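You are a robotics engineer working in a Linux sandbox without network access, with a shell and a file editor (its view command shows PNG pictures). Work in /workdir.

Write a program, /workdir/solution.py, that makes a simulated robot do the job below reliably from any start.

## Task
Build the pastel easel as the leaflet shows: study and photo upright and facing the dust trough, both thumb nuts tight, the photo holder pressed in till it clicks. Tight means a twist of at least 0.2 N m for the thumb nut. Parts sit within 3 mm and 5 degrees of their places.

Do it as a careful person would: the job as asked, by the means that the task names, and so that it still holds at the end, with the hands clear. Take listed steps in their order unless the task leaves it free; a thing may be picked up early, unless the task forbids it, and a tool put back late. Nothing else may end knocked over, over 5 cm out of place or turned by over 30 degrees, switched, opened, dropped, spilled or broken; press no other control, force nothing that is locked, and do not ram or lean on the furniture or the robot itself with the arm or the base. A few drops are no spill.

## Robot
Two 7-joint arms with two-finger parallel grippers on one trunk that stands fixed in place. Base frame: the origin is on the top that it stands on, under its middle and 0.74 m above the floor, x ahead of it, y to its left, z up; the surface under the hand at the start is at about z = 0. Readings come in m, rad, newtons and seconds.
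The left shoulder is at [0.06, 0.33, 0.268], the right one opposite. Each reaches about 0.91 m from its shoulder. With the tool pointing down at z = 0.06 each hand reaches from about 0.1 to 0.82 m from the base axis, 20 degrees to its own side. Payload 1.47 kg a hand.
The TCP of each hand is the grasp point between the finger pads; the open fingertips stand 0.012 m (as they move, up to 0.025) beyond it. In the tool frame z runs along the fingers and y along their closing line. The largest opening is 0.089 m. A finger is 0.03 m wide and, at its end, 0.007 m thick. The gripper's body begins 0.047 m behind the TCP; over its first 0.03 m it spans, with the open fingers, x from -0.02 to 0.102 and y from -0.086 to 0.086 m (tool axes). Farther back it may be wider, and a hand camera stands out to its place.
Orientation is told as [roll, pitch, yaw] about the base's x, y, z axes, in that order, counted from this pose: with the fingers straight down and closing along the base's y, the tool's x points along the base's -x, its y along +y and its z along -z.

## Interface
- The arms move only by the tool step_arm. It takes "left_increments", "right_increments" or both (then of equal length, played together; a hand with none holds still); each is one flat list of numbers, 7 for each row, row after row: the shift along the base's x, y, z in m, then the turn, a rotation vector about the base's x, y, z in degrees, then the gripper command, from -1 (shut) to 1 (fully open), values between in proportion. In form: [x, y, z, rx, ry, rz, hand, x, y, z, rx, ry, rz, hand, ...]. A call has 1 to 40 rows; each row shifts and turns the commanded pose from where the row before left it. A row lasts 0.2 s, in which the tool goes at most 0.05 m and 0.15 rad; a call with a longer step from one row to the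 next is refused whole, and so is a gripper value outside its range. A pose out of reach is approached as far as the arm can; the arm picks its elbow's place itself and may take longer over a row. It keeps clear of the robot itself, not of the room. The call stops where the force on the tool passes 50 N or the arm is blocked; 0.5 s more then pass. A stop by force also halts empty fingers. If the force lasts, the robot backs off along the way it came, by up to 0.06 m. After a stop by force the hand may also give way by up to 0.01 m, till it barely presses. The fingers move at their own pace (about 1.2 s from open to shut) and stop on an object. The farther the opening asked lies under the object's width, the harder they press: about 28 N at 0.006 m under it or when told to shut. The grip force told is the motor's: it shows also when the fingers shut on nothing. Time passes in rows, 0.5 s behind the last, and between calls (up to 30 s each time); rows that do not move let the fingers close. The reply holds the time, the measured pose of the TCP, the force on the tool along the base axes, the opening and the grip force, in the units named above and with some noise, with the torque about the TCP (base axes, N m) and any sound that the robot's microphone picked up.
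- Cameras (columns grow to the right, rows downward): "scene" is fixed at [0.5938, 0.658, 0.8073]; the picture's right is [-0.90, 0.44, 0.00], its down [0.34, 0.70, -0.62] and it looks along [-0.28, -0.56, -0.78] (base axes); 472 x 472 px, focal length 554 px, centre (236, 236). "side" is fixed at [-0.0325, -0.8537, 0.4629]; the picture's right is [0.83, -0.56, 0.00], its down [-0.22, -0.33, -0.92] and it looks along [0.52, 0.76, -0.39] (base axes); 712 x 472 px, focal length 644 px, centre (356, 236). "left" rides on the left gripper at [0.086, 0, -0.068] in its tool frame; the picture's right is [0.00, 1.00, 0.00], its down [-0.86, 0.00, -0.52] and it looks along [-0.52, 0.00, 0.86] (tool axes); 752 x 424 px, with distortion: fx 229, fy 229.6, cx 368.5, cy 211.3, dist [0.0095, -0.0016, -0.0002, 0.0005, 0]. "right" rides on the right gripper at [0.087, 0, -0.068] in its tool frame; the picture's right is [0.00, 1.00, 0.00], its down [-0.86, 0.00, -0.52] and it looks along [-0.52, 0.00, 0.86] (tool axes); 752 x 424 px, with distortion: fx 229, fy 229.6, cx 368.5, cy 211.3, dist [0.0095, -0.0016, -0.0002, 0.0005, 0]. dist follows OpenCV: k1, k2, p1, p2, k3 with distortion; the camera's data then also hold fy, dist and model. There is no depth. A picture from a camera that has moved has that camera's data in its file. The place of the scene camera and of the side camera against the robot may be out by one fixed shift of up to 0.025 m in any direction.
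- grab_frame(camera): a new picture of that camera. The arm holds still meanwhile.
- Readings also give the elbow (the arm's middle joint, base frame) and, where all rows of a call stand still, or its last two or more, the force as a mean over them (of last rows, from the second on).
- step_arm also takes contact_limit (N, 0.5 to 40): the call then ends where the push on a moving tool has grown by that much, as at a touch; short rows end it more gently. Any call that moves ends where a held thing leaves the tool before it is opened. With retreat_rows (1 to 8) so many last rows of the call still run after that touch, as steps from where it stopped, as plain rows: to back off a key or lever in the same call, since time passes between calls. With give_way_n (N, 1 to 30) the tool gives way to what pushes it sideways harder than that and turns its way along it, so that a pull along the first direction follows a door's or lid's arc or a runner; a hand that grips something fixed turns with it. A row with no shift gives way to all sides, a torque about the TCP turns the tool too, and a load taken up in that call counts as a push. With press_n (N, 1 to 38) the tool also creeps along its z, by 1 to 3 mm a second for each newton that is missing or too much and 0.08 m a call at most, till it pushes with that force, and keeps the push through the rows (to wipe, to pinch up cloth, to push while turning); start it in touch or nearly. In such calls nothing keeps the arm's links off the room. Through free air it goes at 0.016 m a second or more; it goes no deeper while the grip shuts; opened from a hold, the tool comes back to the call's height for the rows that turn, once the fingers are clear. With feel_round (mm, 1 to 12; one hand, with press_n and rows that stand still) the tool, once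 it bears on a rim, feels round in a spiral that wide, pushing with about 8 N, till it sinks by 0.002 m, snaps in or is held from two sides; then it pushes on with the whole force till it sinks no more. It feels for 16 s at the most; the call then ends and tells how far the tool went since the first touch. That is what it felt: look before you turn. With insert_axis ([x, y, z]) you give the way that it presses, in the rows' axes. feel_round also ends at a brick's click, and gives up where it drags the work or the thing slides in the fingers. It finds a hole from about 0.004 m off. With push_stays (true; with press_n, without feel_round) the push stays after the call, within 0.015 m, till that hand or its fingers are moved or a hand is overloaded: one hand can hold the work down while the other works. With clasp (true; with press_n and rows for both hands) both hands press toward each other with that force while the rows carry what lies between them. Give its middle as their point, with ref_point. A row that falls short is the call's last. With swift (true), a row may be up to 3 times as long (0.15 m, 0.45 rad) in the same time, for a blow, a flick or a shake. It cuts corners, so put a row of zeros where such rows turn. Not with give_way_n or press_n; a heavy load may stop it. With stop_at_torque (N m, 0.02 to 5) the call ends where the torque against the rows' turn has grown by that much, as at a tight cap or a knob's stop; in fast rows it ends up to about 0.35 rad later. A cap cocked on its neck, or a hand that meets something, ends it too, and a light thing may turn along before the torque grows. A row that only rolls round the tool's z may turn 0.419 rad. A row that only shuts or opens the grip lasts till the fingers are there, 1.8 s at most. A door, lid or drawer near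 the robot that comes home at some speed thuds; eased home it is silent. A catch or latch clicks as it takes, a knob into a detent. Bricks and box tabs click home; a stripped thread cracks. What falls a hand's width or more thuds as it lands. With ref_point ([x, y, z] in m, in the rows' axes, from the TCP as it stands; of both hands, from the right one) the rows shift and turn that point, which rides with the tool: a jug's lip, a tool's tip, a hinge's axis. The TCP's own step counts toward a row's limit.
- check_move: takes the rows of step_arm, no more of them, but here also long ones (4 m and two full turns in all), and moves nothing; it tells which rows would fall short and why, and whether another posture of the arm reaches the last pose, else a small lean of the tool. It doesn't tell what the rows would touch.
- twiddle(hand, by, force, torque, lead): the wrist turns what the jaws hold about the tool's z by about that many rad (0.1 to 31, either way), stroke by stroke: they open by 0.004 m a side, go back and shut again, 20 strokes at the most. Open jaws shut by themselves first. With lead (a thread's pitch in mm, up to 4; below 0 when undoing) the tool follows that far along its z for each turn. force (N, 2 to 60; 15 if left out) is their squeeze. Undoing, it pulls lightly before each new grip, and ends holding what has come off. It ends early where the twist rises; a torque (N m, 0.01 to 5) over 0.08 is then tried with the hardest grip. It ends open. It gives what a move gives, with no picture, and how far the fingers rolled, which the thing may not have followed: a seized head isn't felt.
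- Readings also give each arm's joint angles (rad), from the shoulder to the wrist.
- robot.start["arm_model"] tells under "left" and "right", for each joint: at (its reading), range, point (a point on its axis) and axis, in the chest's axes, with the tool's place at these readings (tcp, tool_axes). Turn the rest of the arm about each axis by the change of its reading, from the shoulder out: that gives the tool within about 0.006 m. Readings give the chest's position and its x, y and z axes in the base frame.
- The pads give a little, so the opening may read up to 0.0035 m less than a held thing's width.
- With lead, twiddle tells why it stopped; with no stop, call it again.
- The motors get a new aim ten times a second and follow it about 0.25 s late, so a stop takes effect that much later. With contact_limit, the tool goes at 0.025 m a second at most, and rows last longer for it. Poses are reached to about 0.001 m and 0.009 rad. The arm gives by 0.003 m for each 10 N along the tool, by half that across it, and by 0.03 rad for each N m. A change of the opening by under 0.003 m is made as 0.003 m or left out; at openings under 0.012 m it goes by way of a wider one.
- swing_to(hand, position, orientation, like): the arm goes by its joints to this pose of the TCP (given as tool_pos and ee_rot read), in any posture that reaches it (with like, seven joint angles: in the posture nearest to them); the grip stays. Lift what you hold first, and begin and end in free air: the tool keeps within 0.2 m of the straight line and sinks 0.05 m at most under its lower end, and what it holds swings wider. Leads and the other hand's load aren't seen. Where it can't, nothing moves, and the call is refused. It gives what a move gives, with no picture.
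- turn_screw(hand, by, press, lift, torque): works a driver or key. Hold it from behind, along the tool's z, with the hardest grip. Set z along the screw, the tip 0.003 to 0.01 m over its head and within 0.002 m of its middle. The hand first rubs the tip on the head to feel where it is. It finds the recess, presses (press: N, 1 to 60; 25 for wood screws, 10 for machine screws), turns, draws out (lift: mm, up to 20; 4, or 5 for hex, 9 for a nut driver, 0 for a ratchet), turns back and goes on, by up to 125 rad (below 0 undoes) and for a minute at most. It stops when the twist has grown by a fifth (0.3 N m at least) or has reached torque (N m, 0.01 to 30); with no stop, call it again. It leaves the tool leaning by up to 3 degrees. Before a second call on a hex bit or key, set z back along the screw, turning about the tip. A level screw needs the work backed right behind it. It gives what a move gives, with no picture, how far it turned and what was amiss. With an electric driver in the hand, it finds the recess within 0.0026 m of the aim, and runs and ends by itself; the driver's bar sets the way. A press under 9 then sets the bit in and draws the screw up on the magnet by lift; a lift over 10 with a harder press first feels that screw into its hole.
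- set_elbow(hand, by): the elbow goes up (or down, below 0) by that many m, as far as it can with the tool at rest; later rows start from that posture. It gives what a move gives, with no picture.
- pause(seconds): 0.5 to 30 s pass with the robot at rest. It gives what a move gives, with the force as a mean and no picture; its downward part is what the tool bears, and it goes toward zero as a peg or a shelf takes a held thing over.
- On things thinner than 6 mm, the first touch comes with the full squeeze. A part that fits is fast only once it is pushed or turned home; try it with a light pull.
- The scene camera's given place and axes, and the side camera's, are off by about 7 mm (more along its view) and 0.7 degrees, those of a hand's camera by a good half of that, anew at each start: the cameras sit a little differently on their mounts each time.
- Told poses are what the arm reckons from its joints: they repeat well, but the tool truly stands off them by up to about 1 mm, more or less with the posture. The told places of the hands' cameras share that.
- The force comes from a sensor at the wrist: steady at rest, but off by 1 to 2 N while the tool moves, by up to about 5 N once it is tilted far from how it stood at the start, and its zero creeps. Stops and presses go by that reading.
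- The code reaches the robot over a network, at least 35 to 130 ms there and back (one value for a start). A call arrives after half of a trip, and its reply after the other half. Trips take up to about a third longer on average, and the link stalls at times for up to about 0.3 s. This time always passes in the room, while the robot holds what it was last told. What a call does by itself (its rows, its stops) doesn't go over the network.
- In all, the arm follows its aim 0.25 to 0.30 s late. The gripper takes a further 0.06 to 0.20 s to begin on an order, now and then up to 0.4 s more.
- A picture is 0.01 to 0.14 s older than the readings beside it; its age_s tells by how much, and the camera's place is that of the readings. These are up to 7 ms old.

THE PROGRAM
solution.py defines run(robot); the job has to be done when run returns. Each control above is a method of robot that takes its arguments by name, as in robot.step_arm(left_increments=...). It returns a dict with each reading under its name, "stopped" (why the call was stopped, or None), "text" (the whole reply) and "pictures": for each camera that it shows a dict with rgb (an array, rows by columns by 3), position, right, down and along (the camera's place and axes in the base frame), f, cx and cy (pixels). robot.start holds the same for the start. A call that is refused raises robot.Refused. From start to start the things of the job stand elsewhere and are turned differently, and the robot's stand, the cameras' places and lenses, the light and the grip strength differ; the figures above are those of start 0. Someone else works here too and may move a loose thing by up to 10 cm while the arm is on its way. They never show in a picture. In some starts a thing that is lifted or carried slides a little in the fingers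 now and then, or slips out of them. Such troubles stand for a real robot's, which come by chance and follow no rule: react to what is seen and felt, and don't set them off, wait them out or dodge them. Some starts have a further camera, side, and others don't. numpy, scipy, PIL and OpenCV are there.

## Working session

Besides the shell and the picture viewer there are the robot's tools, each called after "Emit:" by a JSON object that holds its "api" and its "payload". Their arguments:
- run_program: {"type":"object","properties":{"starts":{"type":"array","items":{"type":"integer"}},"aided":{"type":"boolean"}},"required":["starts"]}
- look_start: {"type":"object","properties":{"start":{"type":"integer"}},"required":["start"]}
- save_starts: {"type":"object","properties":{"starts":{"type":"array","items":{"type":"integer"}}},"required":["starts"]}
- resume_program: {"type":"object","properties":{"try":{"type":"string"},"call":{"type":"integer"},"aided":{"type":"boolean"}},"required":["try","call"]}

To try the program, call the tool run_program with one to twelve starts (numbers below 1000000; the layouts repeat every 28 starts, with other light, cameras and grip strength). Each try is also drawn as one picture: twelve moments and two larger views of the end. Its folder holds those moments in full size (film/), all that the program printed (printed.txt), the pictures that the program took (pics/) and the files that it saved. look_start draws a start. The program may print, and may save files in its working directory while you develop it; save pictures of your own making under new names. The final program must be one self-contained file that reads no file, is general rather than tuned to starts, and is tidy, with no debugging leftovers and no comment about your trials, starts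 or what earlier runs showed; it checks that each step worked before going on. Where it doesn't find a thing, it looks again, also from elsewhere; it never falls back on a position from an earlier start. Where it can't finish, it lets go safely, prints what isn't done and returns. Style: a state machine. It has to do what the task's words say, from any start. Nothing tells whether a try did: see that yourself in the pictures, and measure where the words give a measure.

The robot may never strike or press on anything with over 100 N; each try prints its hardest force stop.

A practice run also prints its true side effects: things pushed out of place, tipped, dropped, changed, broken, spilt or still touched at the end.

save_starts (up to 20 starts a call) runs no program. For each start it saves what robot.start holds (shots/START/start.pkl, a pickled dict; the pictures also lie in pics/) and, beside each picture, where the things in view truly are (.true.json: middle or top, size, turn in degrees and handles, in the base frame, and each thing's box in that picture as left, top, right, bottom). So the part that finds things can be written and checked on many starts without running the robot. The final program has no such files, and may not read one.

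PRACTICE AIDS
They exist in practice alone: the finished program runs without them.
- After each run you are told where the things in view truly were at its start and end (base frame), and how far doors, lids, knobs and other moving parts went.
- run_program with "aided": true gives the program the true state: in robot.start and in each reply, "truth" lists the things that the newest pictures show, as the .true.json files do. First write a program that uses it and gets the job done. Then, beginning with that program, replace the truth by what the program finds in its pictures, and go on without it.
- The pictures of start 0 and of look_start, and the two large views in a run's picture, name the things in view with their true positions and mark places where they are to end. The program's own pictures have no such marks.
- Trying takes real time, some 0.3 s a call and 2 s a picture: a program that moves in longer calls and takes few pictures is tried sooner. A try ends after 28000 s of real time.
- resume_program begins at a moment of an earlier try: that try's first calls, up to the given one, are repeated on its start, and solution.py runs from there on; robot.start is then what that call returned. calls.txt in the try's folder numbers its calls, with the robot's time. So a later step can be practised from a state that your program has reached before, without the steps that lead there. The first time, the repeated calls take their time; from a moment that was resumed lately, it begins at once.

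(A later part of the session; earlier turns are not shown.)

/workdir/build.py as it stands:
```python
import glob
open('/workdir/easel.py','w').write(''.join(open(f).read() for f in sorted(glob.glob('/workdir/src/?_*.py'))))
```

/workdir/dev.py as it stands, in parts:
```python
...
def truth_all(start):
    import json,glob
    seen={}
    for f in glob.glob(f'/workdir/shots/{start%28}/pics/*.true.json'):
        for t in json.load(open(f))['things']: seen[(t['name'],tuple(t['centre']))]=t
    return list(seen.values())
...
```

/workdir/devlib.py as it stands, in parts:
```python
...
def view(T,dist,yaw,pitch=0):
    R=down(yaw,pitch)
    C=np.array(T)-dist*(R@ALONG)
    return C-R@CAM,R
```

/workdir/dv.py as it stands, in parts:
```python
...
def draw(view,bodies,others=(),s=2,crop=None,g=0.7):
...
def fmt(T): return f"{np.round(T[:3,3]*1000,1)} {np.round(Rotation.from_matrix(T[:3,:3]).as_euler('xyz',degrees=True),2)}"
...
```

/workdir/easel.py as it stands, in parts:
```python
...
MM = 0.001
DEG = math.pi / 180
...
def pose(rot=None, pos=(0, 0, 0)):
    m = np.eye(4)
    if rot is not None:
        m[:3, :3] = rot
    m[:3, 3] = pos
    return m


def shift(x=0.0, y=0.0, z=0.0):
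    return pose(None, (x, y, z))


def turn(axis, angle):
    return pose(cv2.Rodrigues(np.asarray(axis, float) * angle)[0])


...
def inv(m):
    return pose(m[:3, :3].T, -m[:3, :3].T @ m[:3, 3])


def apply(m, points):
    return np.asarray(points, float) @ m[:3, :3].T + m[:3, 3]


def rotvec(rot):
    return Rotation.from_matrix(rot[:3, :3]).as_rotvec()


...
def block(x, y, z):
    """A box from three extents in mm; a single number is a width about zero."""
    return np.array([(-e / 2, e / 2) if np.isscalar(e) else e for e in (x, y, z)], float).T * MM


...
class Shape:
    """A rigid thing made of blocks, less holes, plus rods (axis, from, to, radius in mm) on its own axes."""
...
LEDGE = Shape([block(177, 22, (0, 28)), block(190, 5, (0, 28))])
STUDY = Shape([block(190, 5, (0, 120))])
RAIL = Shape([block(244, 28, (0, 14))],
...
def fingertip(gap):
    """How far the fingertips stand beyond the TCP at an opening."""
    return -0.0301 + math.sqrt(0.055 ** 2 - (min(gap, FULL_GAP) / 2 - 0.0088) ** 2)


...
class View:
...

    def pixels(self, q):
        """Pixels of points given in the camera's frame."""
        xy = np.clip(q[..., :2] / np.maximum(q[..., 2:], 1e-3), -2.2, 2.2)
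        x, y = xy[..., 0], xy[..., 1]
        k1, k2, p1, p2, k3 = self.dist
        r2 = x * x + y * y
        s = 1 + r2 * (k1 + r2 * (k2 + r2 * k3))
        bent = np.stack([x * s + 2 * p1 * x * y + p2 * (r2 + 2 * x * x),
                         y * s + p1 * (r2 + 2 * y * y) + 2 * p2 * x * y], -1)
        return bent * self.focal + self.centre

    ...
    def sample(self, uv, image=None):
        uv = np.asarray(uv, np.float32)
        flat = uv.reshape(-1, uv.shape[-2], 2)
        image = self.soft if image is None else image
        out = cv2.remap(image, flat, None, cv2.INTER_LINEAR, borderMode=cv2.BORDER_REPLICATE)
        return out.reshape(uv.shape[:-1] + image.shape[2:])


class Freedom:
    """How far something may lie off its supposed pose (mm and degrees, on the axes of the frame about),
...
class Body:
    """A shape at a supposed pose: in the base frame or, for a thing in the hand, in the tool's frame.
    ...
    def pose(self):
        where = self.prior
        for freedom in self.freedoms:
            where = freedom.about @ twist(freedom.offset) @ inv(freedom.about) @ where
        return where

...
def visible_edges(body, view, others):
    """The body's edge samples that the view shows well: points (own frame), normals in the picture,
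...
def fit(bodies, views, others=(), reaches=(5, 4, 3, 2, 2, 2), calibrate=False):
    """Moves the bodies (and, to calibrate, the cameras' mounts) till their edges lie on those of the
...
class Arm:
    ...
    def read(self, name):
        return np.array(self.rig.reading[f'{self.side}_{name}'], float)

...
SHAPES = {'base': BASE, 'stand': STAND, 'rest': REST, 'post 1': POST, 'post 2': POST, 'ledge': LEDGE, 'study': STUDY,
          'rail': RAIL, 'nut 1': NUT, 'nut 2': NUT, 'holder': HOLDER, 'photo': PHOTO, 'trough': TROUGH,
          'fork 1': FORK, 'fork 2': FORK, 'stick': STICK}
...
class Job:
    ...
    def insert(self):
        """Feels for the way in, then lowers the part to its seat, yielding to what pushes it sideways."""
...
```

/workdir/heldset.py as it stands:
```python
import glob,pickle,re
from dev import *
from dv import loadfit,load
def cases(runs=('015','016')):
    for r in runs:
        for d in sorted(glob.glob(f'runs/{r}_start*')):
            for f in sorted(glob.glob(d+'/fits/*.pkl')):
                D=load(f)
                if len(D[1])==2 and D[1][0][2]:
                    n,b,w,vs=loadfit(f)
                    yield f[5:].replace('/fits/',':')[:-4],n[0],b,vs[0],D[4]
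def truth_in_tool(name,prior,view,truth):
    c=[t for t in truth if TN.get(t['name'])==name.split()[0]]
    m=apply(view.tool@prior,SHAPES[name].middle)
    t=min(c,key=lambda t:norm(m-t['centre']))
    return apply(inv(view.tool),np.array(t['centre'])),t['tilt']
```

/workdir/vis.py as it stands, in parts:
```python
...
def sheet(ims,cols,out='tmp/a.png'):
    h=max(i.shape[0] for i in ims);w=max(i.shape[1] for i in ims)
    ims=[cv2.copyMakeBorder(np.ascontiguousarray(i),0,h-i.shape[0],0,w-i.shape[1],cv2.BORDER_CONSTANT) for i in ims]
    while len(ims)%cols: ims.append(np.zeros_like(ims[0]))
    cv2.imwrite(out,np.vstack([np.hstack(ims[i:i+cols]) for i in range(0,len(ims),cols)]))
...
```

View /workdir/tmp/a.png

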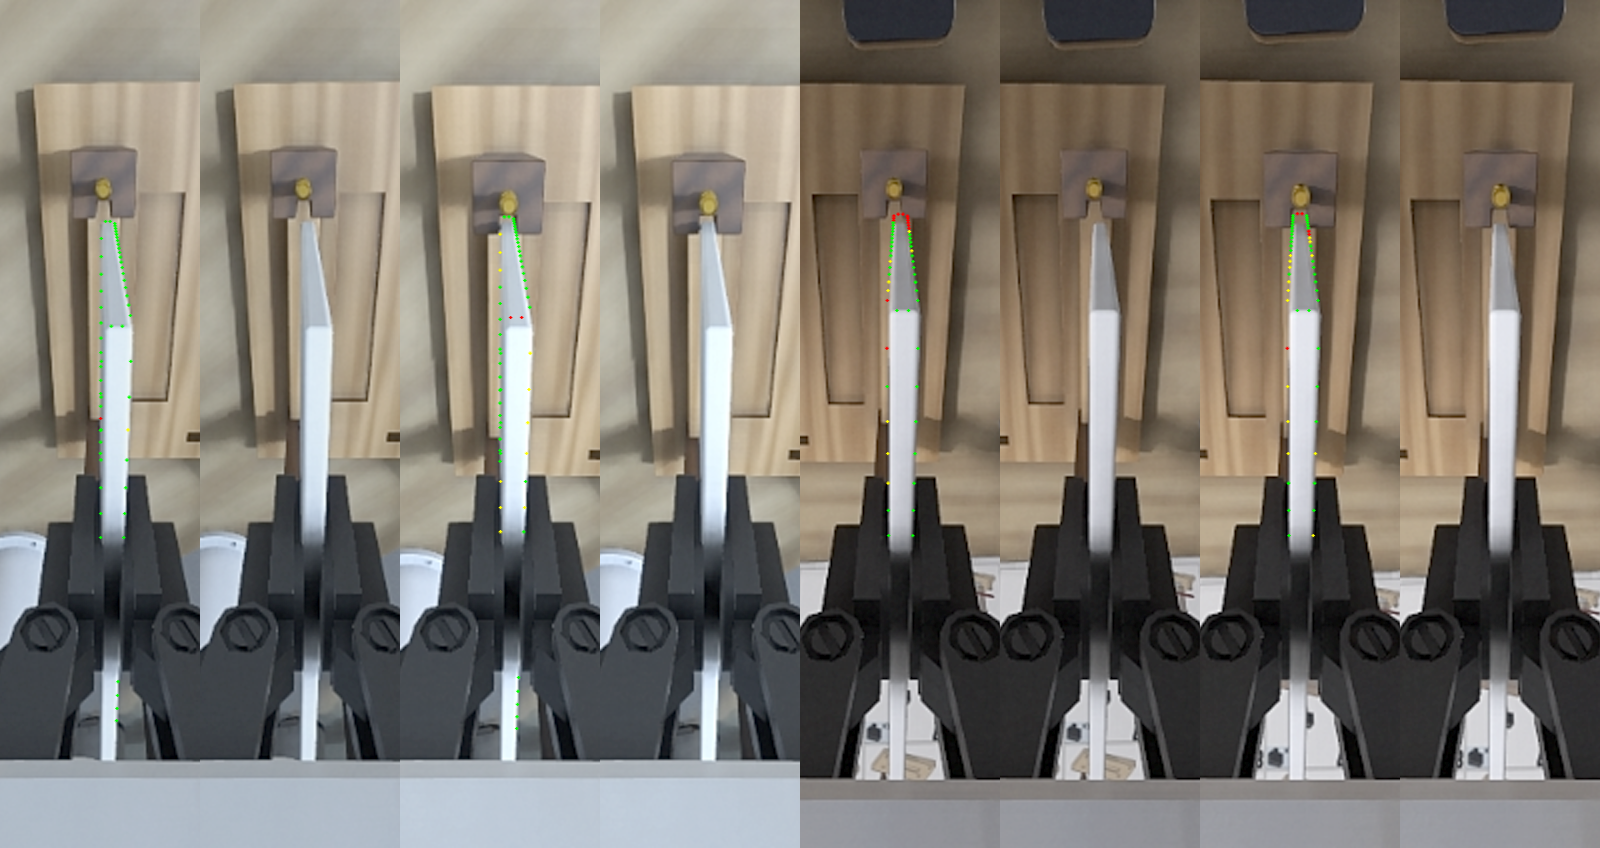

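```bash
cd /workdir && python - <<'E'
import re
def sub(f,a,b,n=1):
    s=open(f).read(); assert s.count(a)>=1,(f,a); open(f,'w').write(s.replace(a,b) if n==0 else s.replace(a,b,n))
sub('src/b_parts.py','STUDY = Shape([block(190, 5, (0, 120))])','STUDY = Shape([block(190, 4.7, (0, 120))])')
# --- view: grain, scan
sub('src/c_fit.py','''    def pixels(self, q):''','''    @functools.cached_property
    def grain(self):
        """For each pixel: how clearly an edge runs through it, as a vector at twice the angle of its normal."""
        light = self.soft.mean(-1, keepdims=True)
        layers = np.concatenate([light, self.soft - light], -1)
        gx, gy = (cv2.Sobel(layers, cv2.CV_32F, *order) / 8 / (light + 15) for order in ((1, 0), (0, 1)))
        xx, xy, yy = (gx * gx).sum(-1), (gx * gy).sum(-1), (gy * gy).sum(-1)
        return cv2.GaussianBlur(np.stack([xx - yy, 2 * xy], -1) / (xx + yy + 0.025 ** 2)[..., None], (0, 0), 1.0)

    def pixels(self, q):''')
open('src/c_fit.py','a').write('''

def doubled(normal):
    return np.stack([normal[..., 0] ** 2 - normal[..., 1] ** 2, 2 * normal[..., 0] * normal[..., 1]], -1)


def scan(body, view, poses, others=()):
    """How well the picture's edges suit a body at each of many poses near its own; the edges that run
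    along the picture's rows count as much as those along its columns."""
    points, normal, _ = visible_edges(body, view, others)
    if len(points) < 3:
        return np.zeros(len(poses))
    across = np.abs(normal[:, 1]) > 0.7
    weight = 0.5 / np.maximum(np.where(across, across.sum(), (~across).sum()), 4)
    to_camera = inv(view.camera) @ (view.tool @ poses if body.held else poses)
    uv = view.pixels(points @ to_camera[:, :3, :3].transpose(0, 2, 1) + to_camera[:, None, :3, 3])
    grain = np.concatenate([view.sample(part, view.grain) for part in np.array_split(uv, 1 + len(uv) // 20000)])
    return (grain * doubled(normal)).sum(-1) @ weight


def slides(about, across, down, turns):
    """All the ways to shift (mm) and turn (degrees) in the x-z plane of a frame: as numbers and as poses."""
    amounts = np.stack(np.meshgrid(across, down, turns), -1).reshape(-1, 3)
    moves = np.tile(np.eye(4), (len(amounts), 1, 1))
    moves[:, :3, :3] = Rotation.from_rotvec(amounts[:, 2:] * Y * DEG).as_matrix()
    moves[:, (0, 2), 3] = amounts[:, :2] * MM
    return amounts, about @ moves @ inv(about)
''')
E
cat > t_held.py <<'E'
from heldset import *
import easel
rows=[];prev=None
for tag,name,b,v,truth in cases():
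    prior,firm=b[0][0],b[0][1];t0=time.time()
    shape=SHAPES[name]
    if prev is None or prev[0]!=(tag.split(':')[0],name) or prev[2]==2: prev=[(tag.split(':')[0],name),[],0]
    prev[1].append(v);prev[2]+=1
    down=v.tool[2,:3]*-1
    pads=shift(z=fingertip(v.gap)/2)@turn(Y,math.atan2(down[0],down[2]))
    depth=(fingertip(v.gap)-apply(prior,shape.coarse)[:,2].min())/MM
    G,M=slides(pads,np.arange(-2.4,2.5,0.8),np.arange(-1.6,min(depth,45),0.8),np.arange(-20,20.1,0.5))
    s=np.mean([scan(Body(shape,prior,held=True),w,M@prior) for w in prev[1]],0)-0.004*G[:,0]**2
    near=(np.abs(G[:,1])<=1.7)&(np.abs(G[:,2])<=1.1)
    kn=np.where(near,s-0.01*(G[:,1]**2+4*G[:,2]**2),-9).argmax();k=s.argmax()
    out=[]
    for kk,sp in ((kn,1),(k,3)):
        body=Body(shape,M[kk]@prior,Freedom(np.array((0.8,0.3,0.4,0.2,0.25,0.2))*[sp,1,sp,1,sp,1],pads),held=True)
        fit([body],[v],reaches=(3,3,2,2))
        tt,tilt=truth_in_tool(name,firm,v,truth)
        out.append(((apply(body.pose,shape.middle)-tt)/MM,body.support,rotvec(body.pose@inv(prior))[1]/DEG))
    e0=(apply(prior,shape.middle)-tt)/MM
    g=s[k]-s[near].max()
    rows.append((name.split()[0],f'{tag:16s} {len(prev[1])} gain {g:.2f} s {s[k]:.2f} near {G[kn].round(1)} far {G[k].round(1)} e0 {e0[[0,2]].round(1)} | {out[0][0][[0,2]].round(1)} {out[0][1]:.2f} {out[0][2]:.1f} | {out[1][0][[0,2]].round(1)} {out[1][1]:.2f} {out[1][2]:.1f} tilt {tilt} {time.time()-t0:.1f}s',g,np.abs(e0).max(),e0,out[0][0],out[0][2]))
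for kind in dict.fromkeys(r[0] for r in rows):
    R=[r for r in rows if r[0]==kind];Q=[r for r in R if r[3]<2.8]
    print(kind,len(R),'gain pct',np.percentile([r[2] for r in R],[50,75,90]).round(2),'rms prior',np.sqrt(np.mean([r[4]**2 for r in Q],0)).round(1),'fit',np.sqrt(np.mean([r[5]**2 for r in Q],0)).round(1),'pitch',np.sqrt(np.mean([r[6]**2 for r in Q])).round(2))
    for r in R:
        if r[2]>0.05 or r[3]>2.8: print('  ',r[1])
E
python build.py && python t_held.py
```

```text
post 62 gain pct [0. 0. 0.] rms prior [0.9 0.5 0.6] fit [1.3 0.4 0.7] pitch 0.51
   015_start24:004  1 gain 0.00 s 0.63 near [0.  0.8 0. ] far [-0.8  1.6  0. ] e0 [-0.3 -2.9] | [-1.1 -1.7] 0.77 -0.2 | [-2.1 -0.4] 0.81 0.2 tilt 1 0.5s
ledge 30 gain pct [0.   0.02 0.05] rms prior [0.7 0.4 0.8] fit [1.2 0.6 1. ] pitch 0.36
   016_start20:019  1 gain 0.24 s 0.60 near [-1.6 -0.8 -0.5] far [  0.   -1.6 -12.5] e0 [-1.2 -2.8] | [-3.1 -3.4] 0.44 -0.6 | [-3.1  0.7] 0.48 -12.5 tilt 3 0.1s
   016_start20:021  2 gain 0.07 s 0.49 near [-2.4 -0.8 -0.5] far [ 0.8 -0.8 -7.5] e0 [-2.  -3.4] | [-4.2 -4. ] 0.43 -0.5 | [-1.3 -2. ] 0.48 -7.2 tilt 0 0.2s
   016_start9:016   1 gain 0.06 s 0.46 near [ 1.6 -1.6  0. ] far [ -1.6  -1.6 -20. ] e0 [ 0.5 -0.2] | [ 2.1 -1.9] 0.52 0.0 | [-3.7  6.2] 0.27 -19.9 tilt 1 0.1s
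study 28 gain pct [0.02 0.07 0.2 ] rms prior [1.3 0.4 0.5] fit [1.  0.4 1. ] pitch 0.58
   016_start0:022   1 gain 0.12 s 0.58 near [ 1.6  0.  -0.5] far [-0.8 15.2  2.5] e0 [-0.9 -0.1] | [ 0.2 -0.3] 0.77 -0.5 | [ 0.3 15.6] 0.61 2.5 tilt 0 0.2s
   016_start0:024   2 gain 0.05 s 0.53 near [ 1.6  0.  -0.5] far [ 0.  11.2  2. ] e0 [-0.9 -0.1] | [ 0.1 -0.4] 0.81 -0.5 | [ 0.5 11.1] 0.65 1.9 tilt 0 0.4s
   016_start1:022   1 gain 0.25 s 0.59 near [-2.4  0.   0. ] far [0.8 2.4 6. ] e0 [-2.2 -4.6] | [-4.8 -4.7] 0.65 -0.0 | [3.2 0.3] 0.80 5.8 tilt 4 0.2s
   016_start1:024   2 gain 0.17 s 0.52 near [-1.6 -0.8  1. ] far [0.8 3.2 6.5] e0 [-1.7 -4.3] | [-2.8 -4.6] 0.53 0.9 | [3.6 1.8] 0.72 6.1 tilt 4 0.4s
   016_start19:022  1 gain 0.00 s 0.74 near [-2.4 -0.8  0.5] far [-2.4 -0.8  0.5] e0 [ 2.9 -0.6] | [ 1.  -1.3] 0.70 0.5 | [ 1.2 -1.9] 0.72 0.5 tilt 1 0.3s
   016_start20:025  1 gain 0.12 s 0.67 near [ 2.4  1.6 -1. ] far [ 0.  19.2  2. ] e0 [ -0.3 -16.5] | [  1.5 -15.3] 0.71 -1.0 | [0.8 2.6] 0.80 1.7 tilt 0 0.2s
   016_start20:027  2 gain 0.07 s 0.56 near [ 2.4  1.6 -1. ] far [ 0.  13.6 -0.5] e0 [  0. -17.] | [  1.9 -15.9] 0.66 -1.0 | [-0.1 -3.6] 0.75 -0.3 tilt 0 0.3s
   016_start6:022   1 gain 0.57 s 0.70 near [0.8 0.  0. ] far [-2.4  8.8 16. ] e0 [-11.6 -13.3] | [-10.3 -13.3] 0.51 0.0 | [-0.8  1.1] 0.81 15.7 tilt 15 0.2s
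   016_start6:024   2 gain 0.34 s 0.45 near [0.8 0.  0. ] far [ 0.  12.  19.5] e0 [-16.  -14.1] | [-14.7 -14.2] 0.45 0.0 | [0.4 4.3] 0.67 19.3 tilt 21 0.3s
   016_start9:022   1 gain 0.07 s 0.72 near [ 0.   0.8 -1. ] far [-1.6  6.4 -1. ] e0 [ 1.7 -0.1] | [0.8 0.1] 0.75 -1.2 | [-0.8  6. ] 0.80 -1.0 tilt 1 0.2s
   016_start9:024   2 gain 0.08 s 0.68 near [ 0.   0.8 -1. ] far [-1.6  6.4 -1. ] e0 [1.  0.1] | [0.2 0.4] 0.65 -1.1 | [-1.4  6.5] 0.77 -0.9 tilt 1 0.3s
rail 20 gain pct [0.   0.   0.01] rms prior [0.6 0.4 0.5] fit [0.8 0.5 0.5] pitch 0.22
nut 16 gain pct [0.02 0.02 0.04] rms prior [0.6 0.5 0.3] fit [1.2 0.5 0.7] pitch 0.15
   015_start2:040   1 gain 0.07 s 0.54 near [-0.8  0.8  0. ] far [  0.8   4.  -17.5] e0 [-0.7 -0. ] | [-1.7  0.5] 0.71 0.0 | [-5.3  3. ] 0.55 -17.6 tilt 1 0.1s
   015_start2:042   2 gain 0.06 s 0.55 near [-0.8  0.8  0. ] far [  0.8   3.2 -13.5] e0 [-0.7 -0.4] | [-1.5  0.3] 0.73 0.0 | [-2.8  1.6] 0.59 -13.5 tilt 1 0.1s
holder 18 gain pct [0.01 0.02 0.03] rms prior [0.9 0.4 0.9] fit [1.7 0.4 1.1] pitch 0.04
   016_start19:038  1 gain 0.13 s 0.25 near [1.6 0.  0. ] far [ 0.8 -1.6 15. ] e0 [0.3 2. ] | [ 1.  -0.1] 0.21 -0.0 | [ 4.2 -3.1] 0.49 15.2 tilt 0 0.1s
   016_start7:038   1 gain 0.00 s 0.50 near [0.  0.8 0. ] far [ 0.8 -1.6 -9.5] e0 [-5.1  4.2] | [-5.7  4.7] 0.69 -0.0 | [-5.9  1.1] 0.42 -9.2 tilt 2 0.1s
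   016_start8:038   1 gain 0.00 s 0.49 near [0.  0.8 0. ] far [0.  1.6 1.5] e0 [-4.9  5.1] | [-5.5  5.6] 0.67 -0.0 | [-5.6  5.8] 0.64 0.5 tilt 3 0.1s
trough 8 gain pct [0.05 0.08 0.09] rms prior [0.7 1.  0.8] fit [1.  1.  1.7] pitch 0.3
   016_start5:014   1 gain 0.08 s 0.69 near [ 0.   1.6 -0.5] far [ 0.8  3.2 -3. ] e0 [-0.5  1.1] | [-0.5  3. ] 0.68 -0.5 | [-0.1  3.7] 0.74 -2.6 tilt 11 0.1s
   016_start5:016   2 gain 0.07 s 0.71 near [ 0.   1.6 -0.5] far [ 0.8  3.2 -3. ] e0 [-0.   0.4] | [0.2 2.2] 0.67 -0.5 | [0.7 2.3] 0.75 -2.6 tilt 11 0.2s
   016_start8:041   1 gain 0.12 s 0.89 near [-0.8  1.6  0. ] far [ 0.   1.6 -4. ] e0 [ 1.2 -3.2] | [ 0.6 -1.3] 0.52 -0.0 | [ 0.4 -0.3] 0.71 -3.5 tilt 11 0.1s
fork 11 gain pct [0.  0.  0.1] rms prior [0.6 0.4 0.5] fit [1.9 0.5 1.1] pitch 0.06
   016_start19:049  1 gain 0.12 s 0.55 near [ 1.6  1.6 -0.5] far [-2.4  5.6  1. ] e0 [-0.7 -3.6] | [ 0.5 -1.4] 0.61 -0.6 | [-2.1  1.5] 0.74 0.7 tilt 0 0.2s
   016_start19:051  2 gain 0.10 s 0.54 near [0.8 1.6 0. ] far [-1.6  4.   0.5] e0 [ 0.3 -3.7] | [ 0.6 -1.5] 0.62 -0.1 | [-1.3  0.8] 0.69 0.6 tilt 8 0.4s
stick 4 gain pct [0.   0.01 0.01] rms prior [1.  0.5 0.6] fit [1.  0.8 0.5] pitch 0.03
photo 2 gain pct [0.   0.   0.01] rms prior [0.2 0.6 0.2] fit [0.3 0.6 0.2] pitch 0.03
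```

```bash
cd /workdir && sed -i "s/'pitch',np.sqrt/'mean',np.mean([r[4] for r in Q],0).round(1),np.mean([r[5] for r in Q],0).round(1),'sd',np.std([r[5] for r in Q],0).round(1),'pitch',np.mean([r[6] for r in Q]).round(2),np.sqrt/" t_held.py && python t_held.py | grep -v '^  '; cat > tmp/v.py <<'E'
import sys; sys.path.insert(0,'/workdir')
from heldset import *
from vis import *
ims=[];seen=set()
for tag,name,b,v,truth in cases():
    k=name.split()[0]
    if k not in seen and k in('post','ledge','nut','holder','fork','trough') and tag.split(':')[0] in('015_start11','016_start16','016_start0'):
        seen.add(k)
        body=Body(SHAPES[k if k in SHAPES else name],b[0][0],held=True)
        im=draw(v,[body],s=3)[::-1,::-1]
        ims.append(im[150:1100,950:1270]);print(tag,name)
sheet(ims,6)
E
python tmp/v.py
```

```text
post 62 gain pct [0. 0. 0.] rms prior [0.9 0.5 0.6] fit [1.3 0.4 0.7] mean [-0.6  0.  -0.3] [-1.1  0.1 -0.5] sd [0.7 0.4 0.5] pitch 0.44 0.51
ledge 30 gain pct [0.   0.02 0.05] rms prior [0.7 0.4 0.8] fit [1.2 0.6 1. ] mean [-0.2 -0.2  0.3] [-0.2 -0.2 -0. ] sd [1.1 0.5 1. ] pitch -0.23 0.36
study 28 gain pct [0.02 0.07 0.2 ] rms prior [1.3 0.4 0.5] fit [1.  0.4 1. ] mean [0.5 0.  0.1] [0.7 0.1 0.3] sd [0.7 0.4 0.9] pitch -0.09 0.58
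rail 20 gain pct [0.   0.   0.01] rms prior [0.6 0.4 0.5] fit [0.8 0.5 0.5] mean [-0.1 -0.2 -0.2] [-0.1 -0.2 -0.4] sd [0.8 0.5 0.3] pitch -0.05 0.22
nut 16 gain pct [0.02 0.02 0.04] rms prior [0.6 0.5 0.3] fit [1.2 0.5 0.7] mean [-0.1 -0.1 -0. ] [-1.  -0.1  0.4] sd [0.6 0.5 0.5] pitch 0.07 0.15
holder 18 gain pct [0.01 0.02 0.03] rms prior [0.9 0.4 0.9] fit [1.7 0.4 1.1] mean [-0.4  0.1  0.4] [-1.1  0.1  0.8] sd [1.2 0.4 0.7] pitch -0.01 0.04
trough 8 gain pct [0.05 0.08 0.09] rms prior [0.7 1.  0.8] fit [1.  1.  1.7] mean [-0.5 -0.3  0.8] [-0.8 -0.2  1.5] sd [0.5 1.  0.9] pitch -0.11 0.3
fork 11 gain pct [0.  0.  0.1] rms prior [0.6 0.4 0.5] fit [1.9 0.5 1.1] mean [-0.4  0.1  0.3] [-1.8  0.3  1. ] sd [0.5 0.4 0.4] pitch 0.03 0.06
stick 4 gain pct [0.   0.01 0.01] rms prior [1.  0.5 0.6] fit [1.  0.8 0.5] mean [ 0.3 -0.   0.4] [0.3 0.6 0.4] sd [0.9 0.5 0.4] pitch -0.01 0.03
photo 2 gain pct [0.   0.   0.01] rms prior [0.2 0.6 0.2] fit [0.3 0.6 0.2] mean [0.1 0.4 0.1] [0.3 0.5 0.1] sd [0.1 0.2 0.2] pitch 0.0 0.03
015_start11:004 post 1
015_start11:016 ledge
015_start11:034 nut 1
015_start11:046 holder
016_start0:037 trough
016_start0:043 fork 1
```

View /workdir/tmp/a.png

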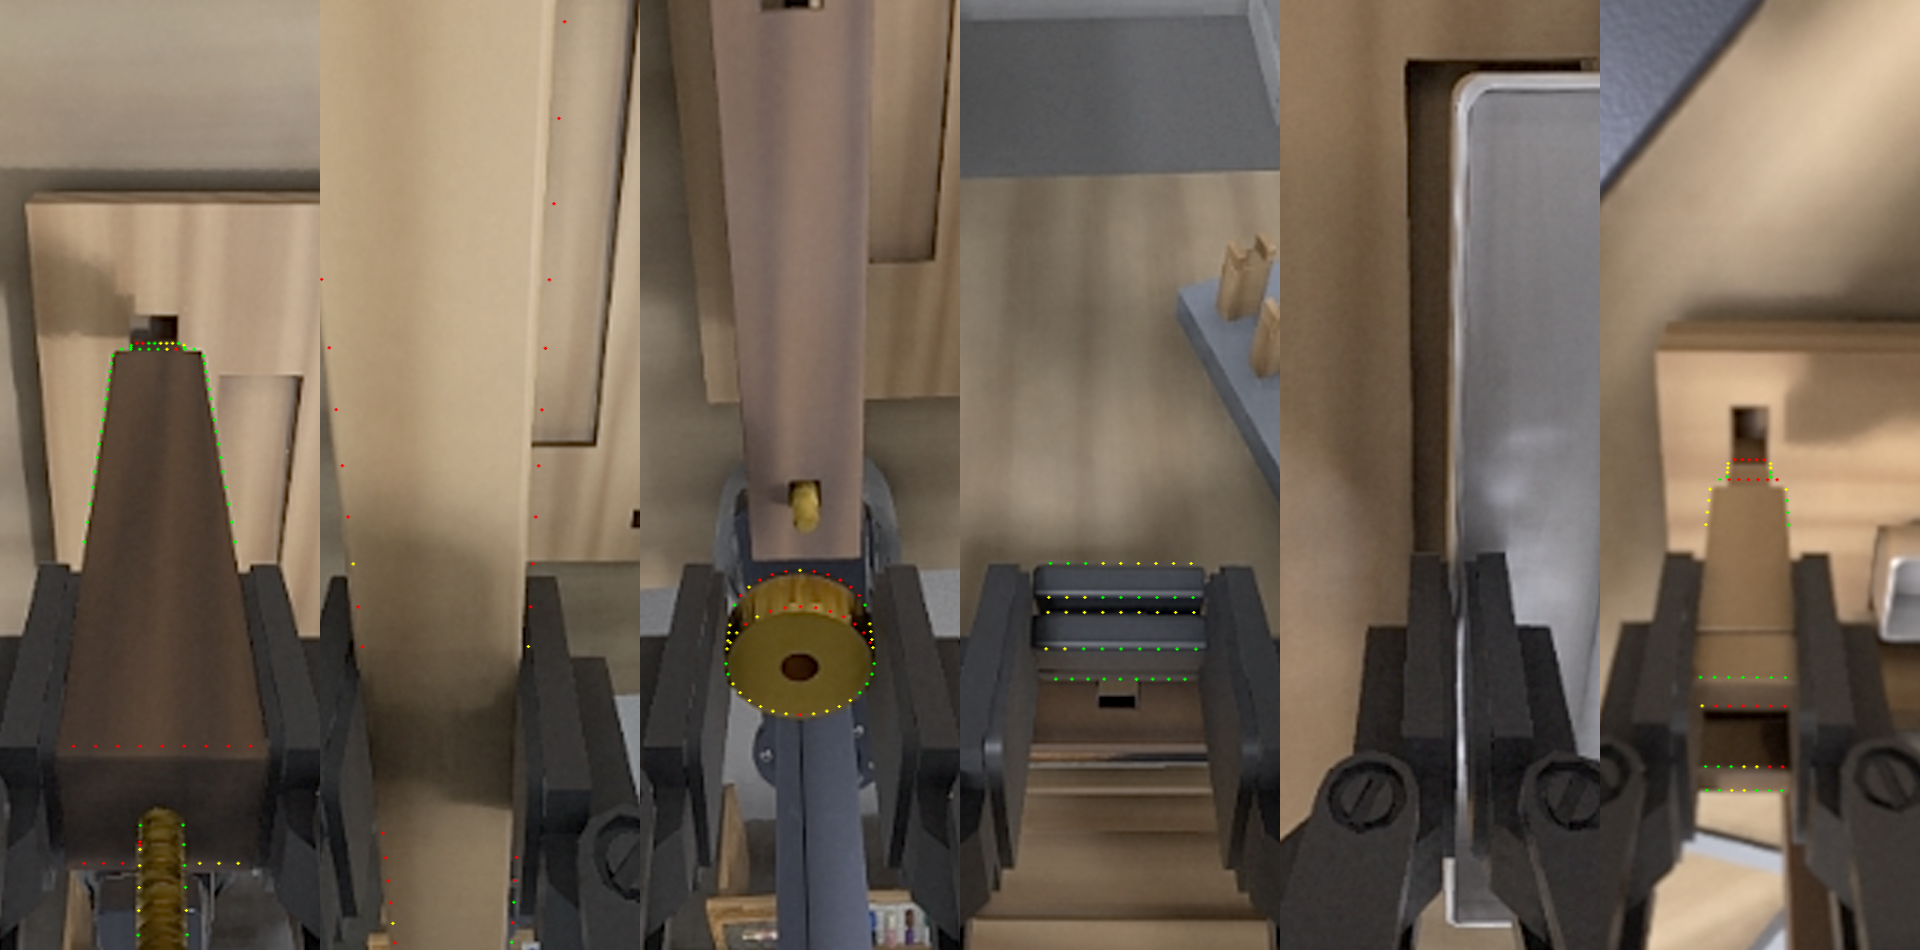

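```bash
cd /workdir && grep -h -A1 "== GRASP ledge" runs/01[56]*/log.txt | grep shut | head -5; python - <<'E'
import sys; sys.path.insert(0,'/workdir')
from heldset import *
from vis import *
print({t['name']:t['size'] for t in truth_all(11)})
ims=[]
for tag,name,b,v,truth in cases():
    if name=='ledge' and len(ims)<8 and int(tag[-3:])%4==0:
        body=Body(LEDGE,b[0][0],held=True);print(tag,fmt(b[0][0]),truth_in_tool(name,b[0][0],v,truth))
        ims.append(draw(v,[body],s=2)[::-1,::-1][:,620:860])
sheet(ims,8)
E
```

```text
[158] shut 0.022 [-0.5  0.1 -0.1] 27.7
[160] shut 0.022 [ 0.   0.2 -0.1] 27.7
[171] shut 0.0221 [ 0.3 -0.2  0.2] 27.9
[146] shut 0.022 [0.2 0.3 0.2] 27.7
[155] shut 0.022 [ 0.  -0.3  0.5] 28.5
{'easel base': [0.3, 0.16, 0.03], 'grooved post': [0.026, 0.028, 0.196], 'hand rest fork': [0.016, 0.026, 0.072], 'mounted sunset study': [0.19, 0.005, 0.12], 'ledge rail': [0.19, 0.022, 0.028], 'top rail': [0.244, 0.028, 0.014], 'small photo card': [0.087, 0.002, 0.06], 'dust trough': [0.17, 0.032, 0.022], 'red hand rest stick': [0.28, 0.012, 0.012], 'thumb nut': [0.027, 0.027, 0.014], 'photo holder': [0.032, 0.016, 0.033], 'grey batten rest': [0.21, 0.128, 0.018], 'grey parts stand': [0.214, 0.18, 0.034]}
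015_start10:016 [24.1 -0.  32.1] [180.   0.  -0.] (array([0.025, 0.   , 0.018]), 1)
015_start11:016 [25.  -0.  32.4] [180.   0.  -0.] (array([0.026, 0.   , 0.019]), 1)
015_start18:016 [24.6 -0.  31.9] [180.   0.  -0.] (array([0.026, 0.   , 0.018]), 1)
015_start2:016 [25.  -0.  31.1] [180.   0.  -0.] (array([0.024, 0.   , 0.016]), 0)
015_start24:016 [24.4  0.  32.9] [180.   0. 180.] (array([0.025, 0.   , 0.019]), 1)
016_start0:016 [24.8 -0.  33.1] [180.   0.  -0.] (array([0.025, 0.001, 0.019]), 1)
016_start1:016 [24.1 -0.  32.1] [180.   0.  -0.] (array([0.025, 0.   , 0.017]), 1)
016_start13:016 [24.8 -0.  32.1] [180.   0.  -0.] (array([0.024, 0.   , 0.017]), 1)
```

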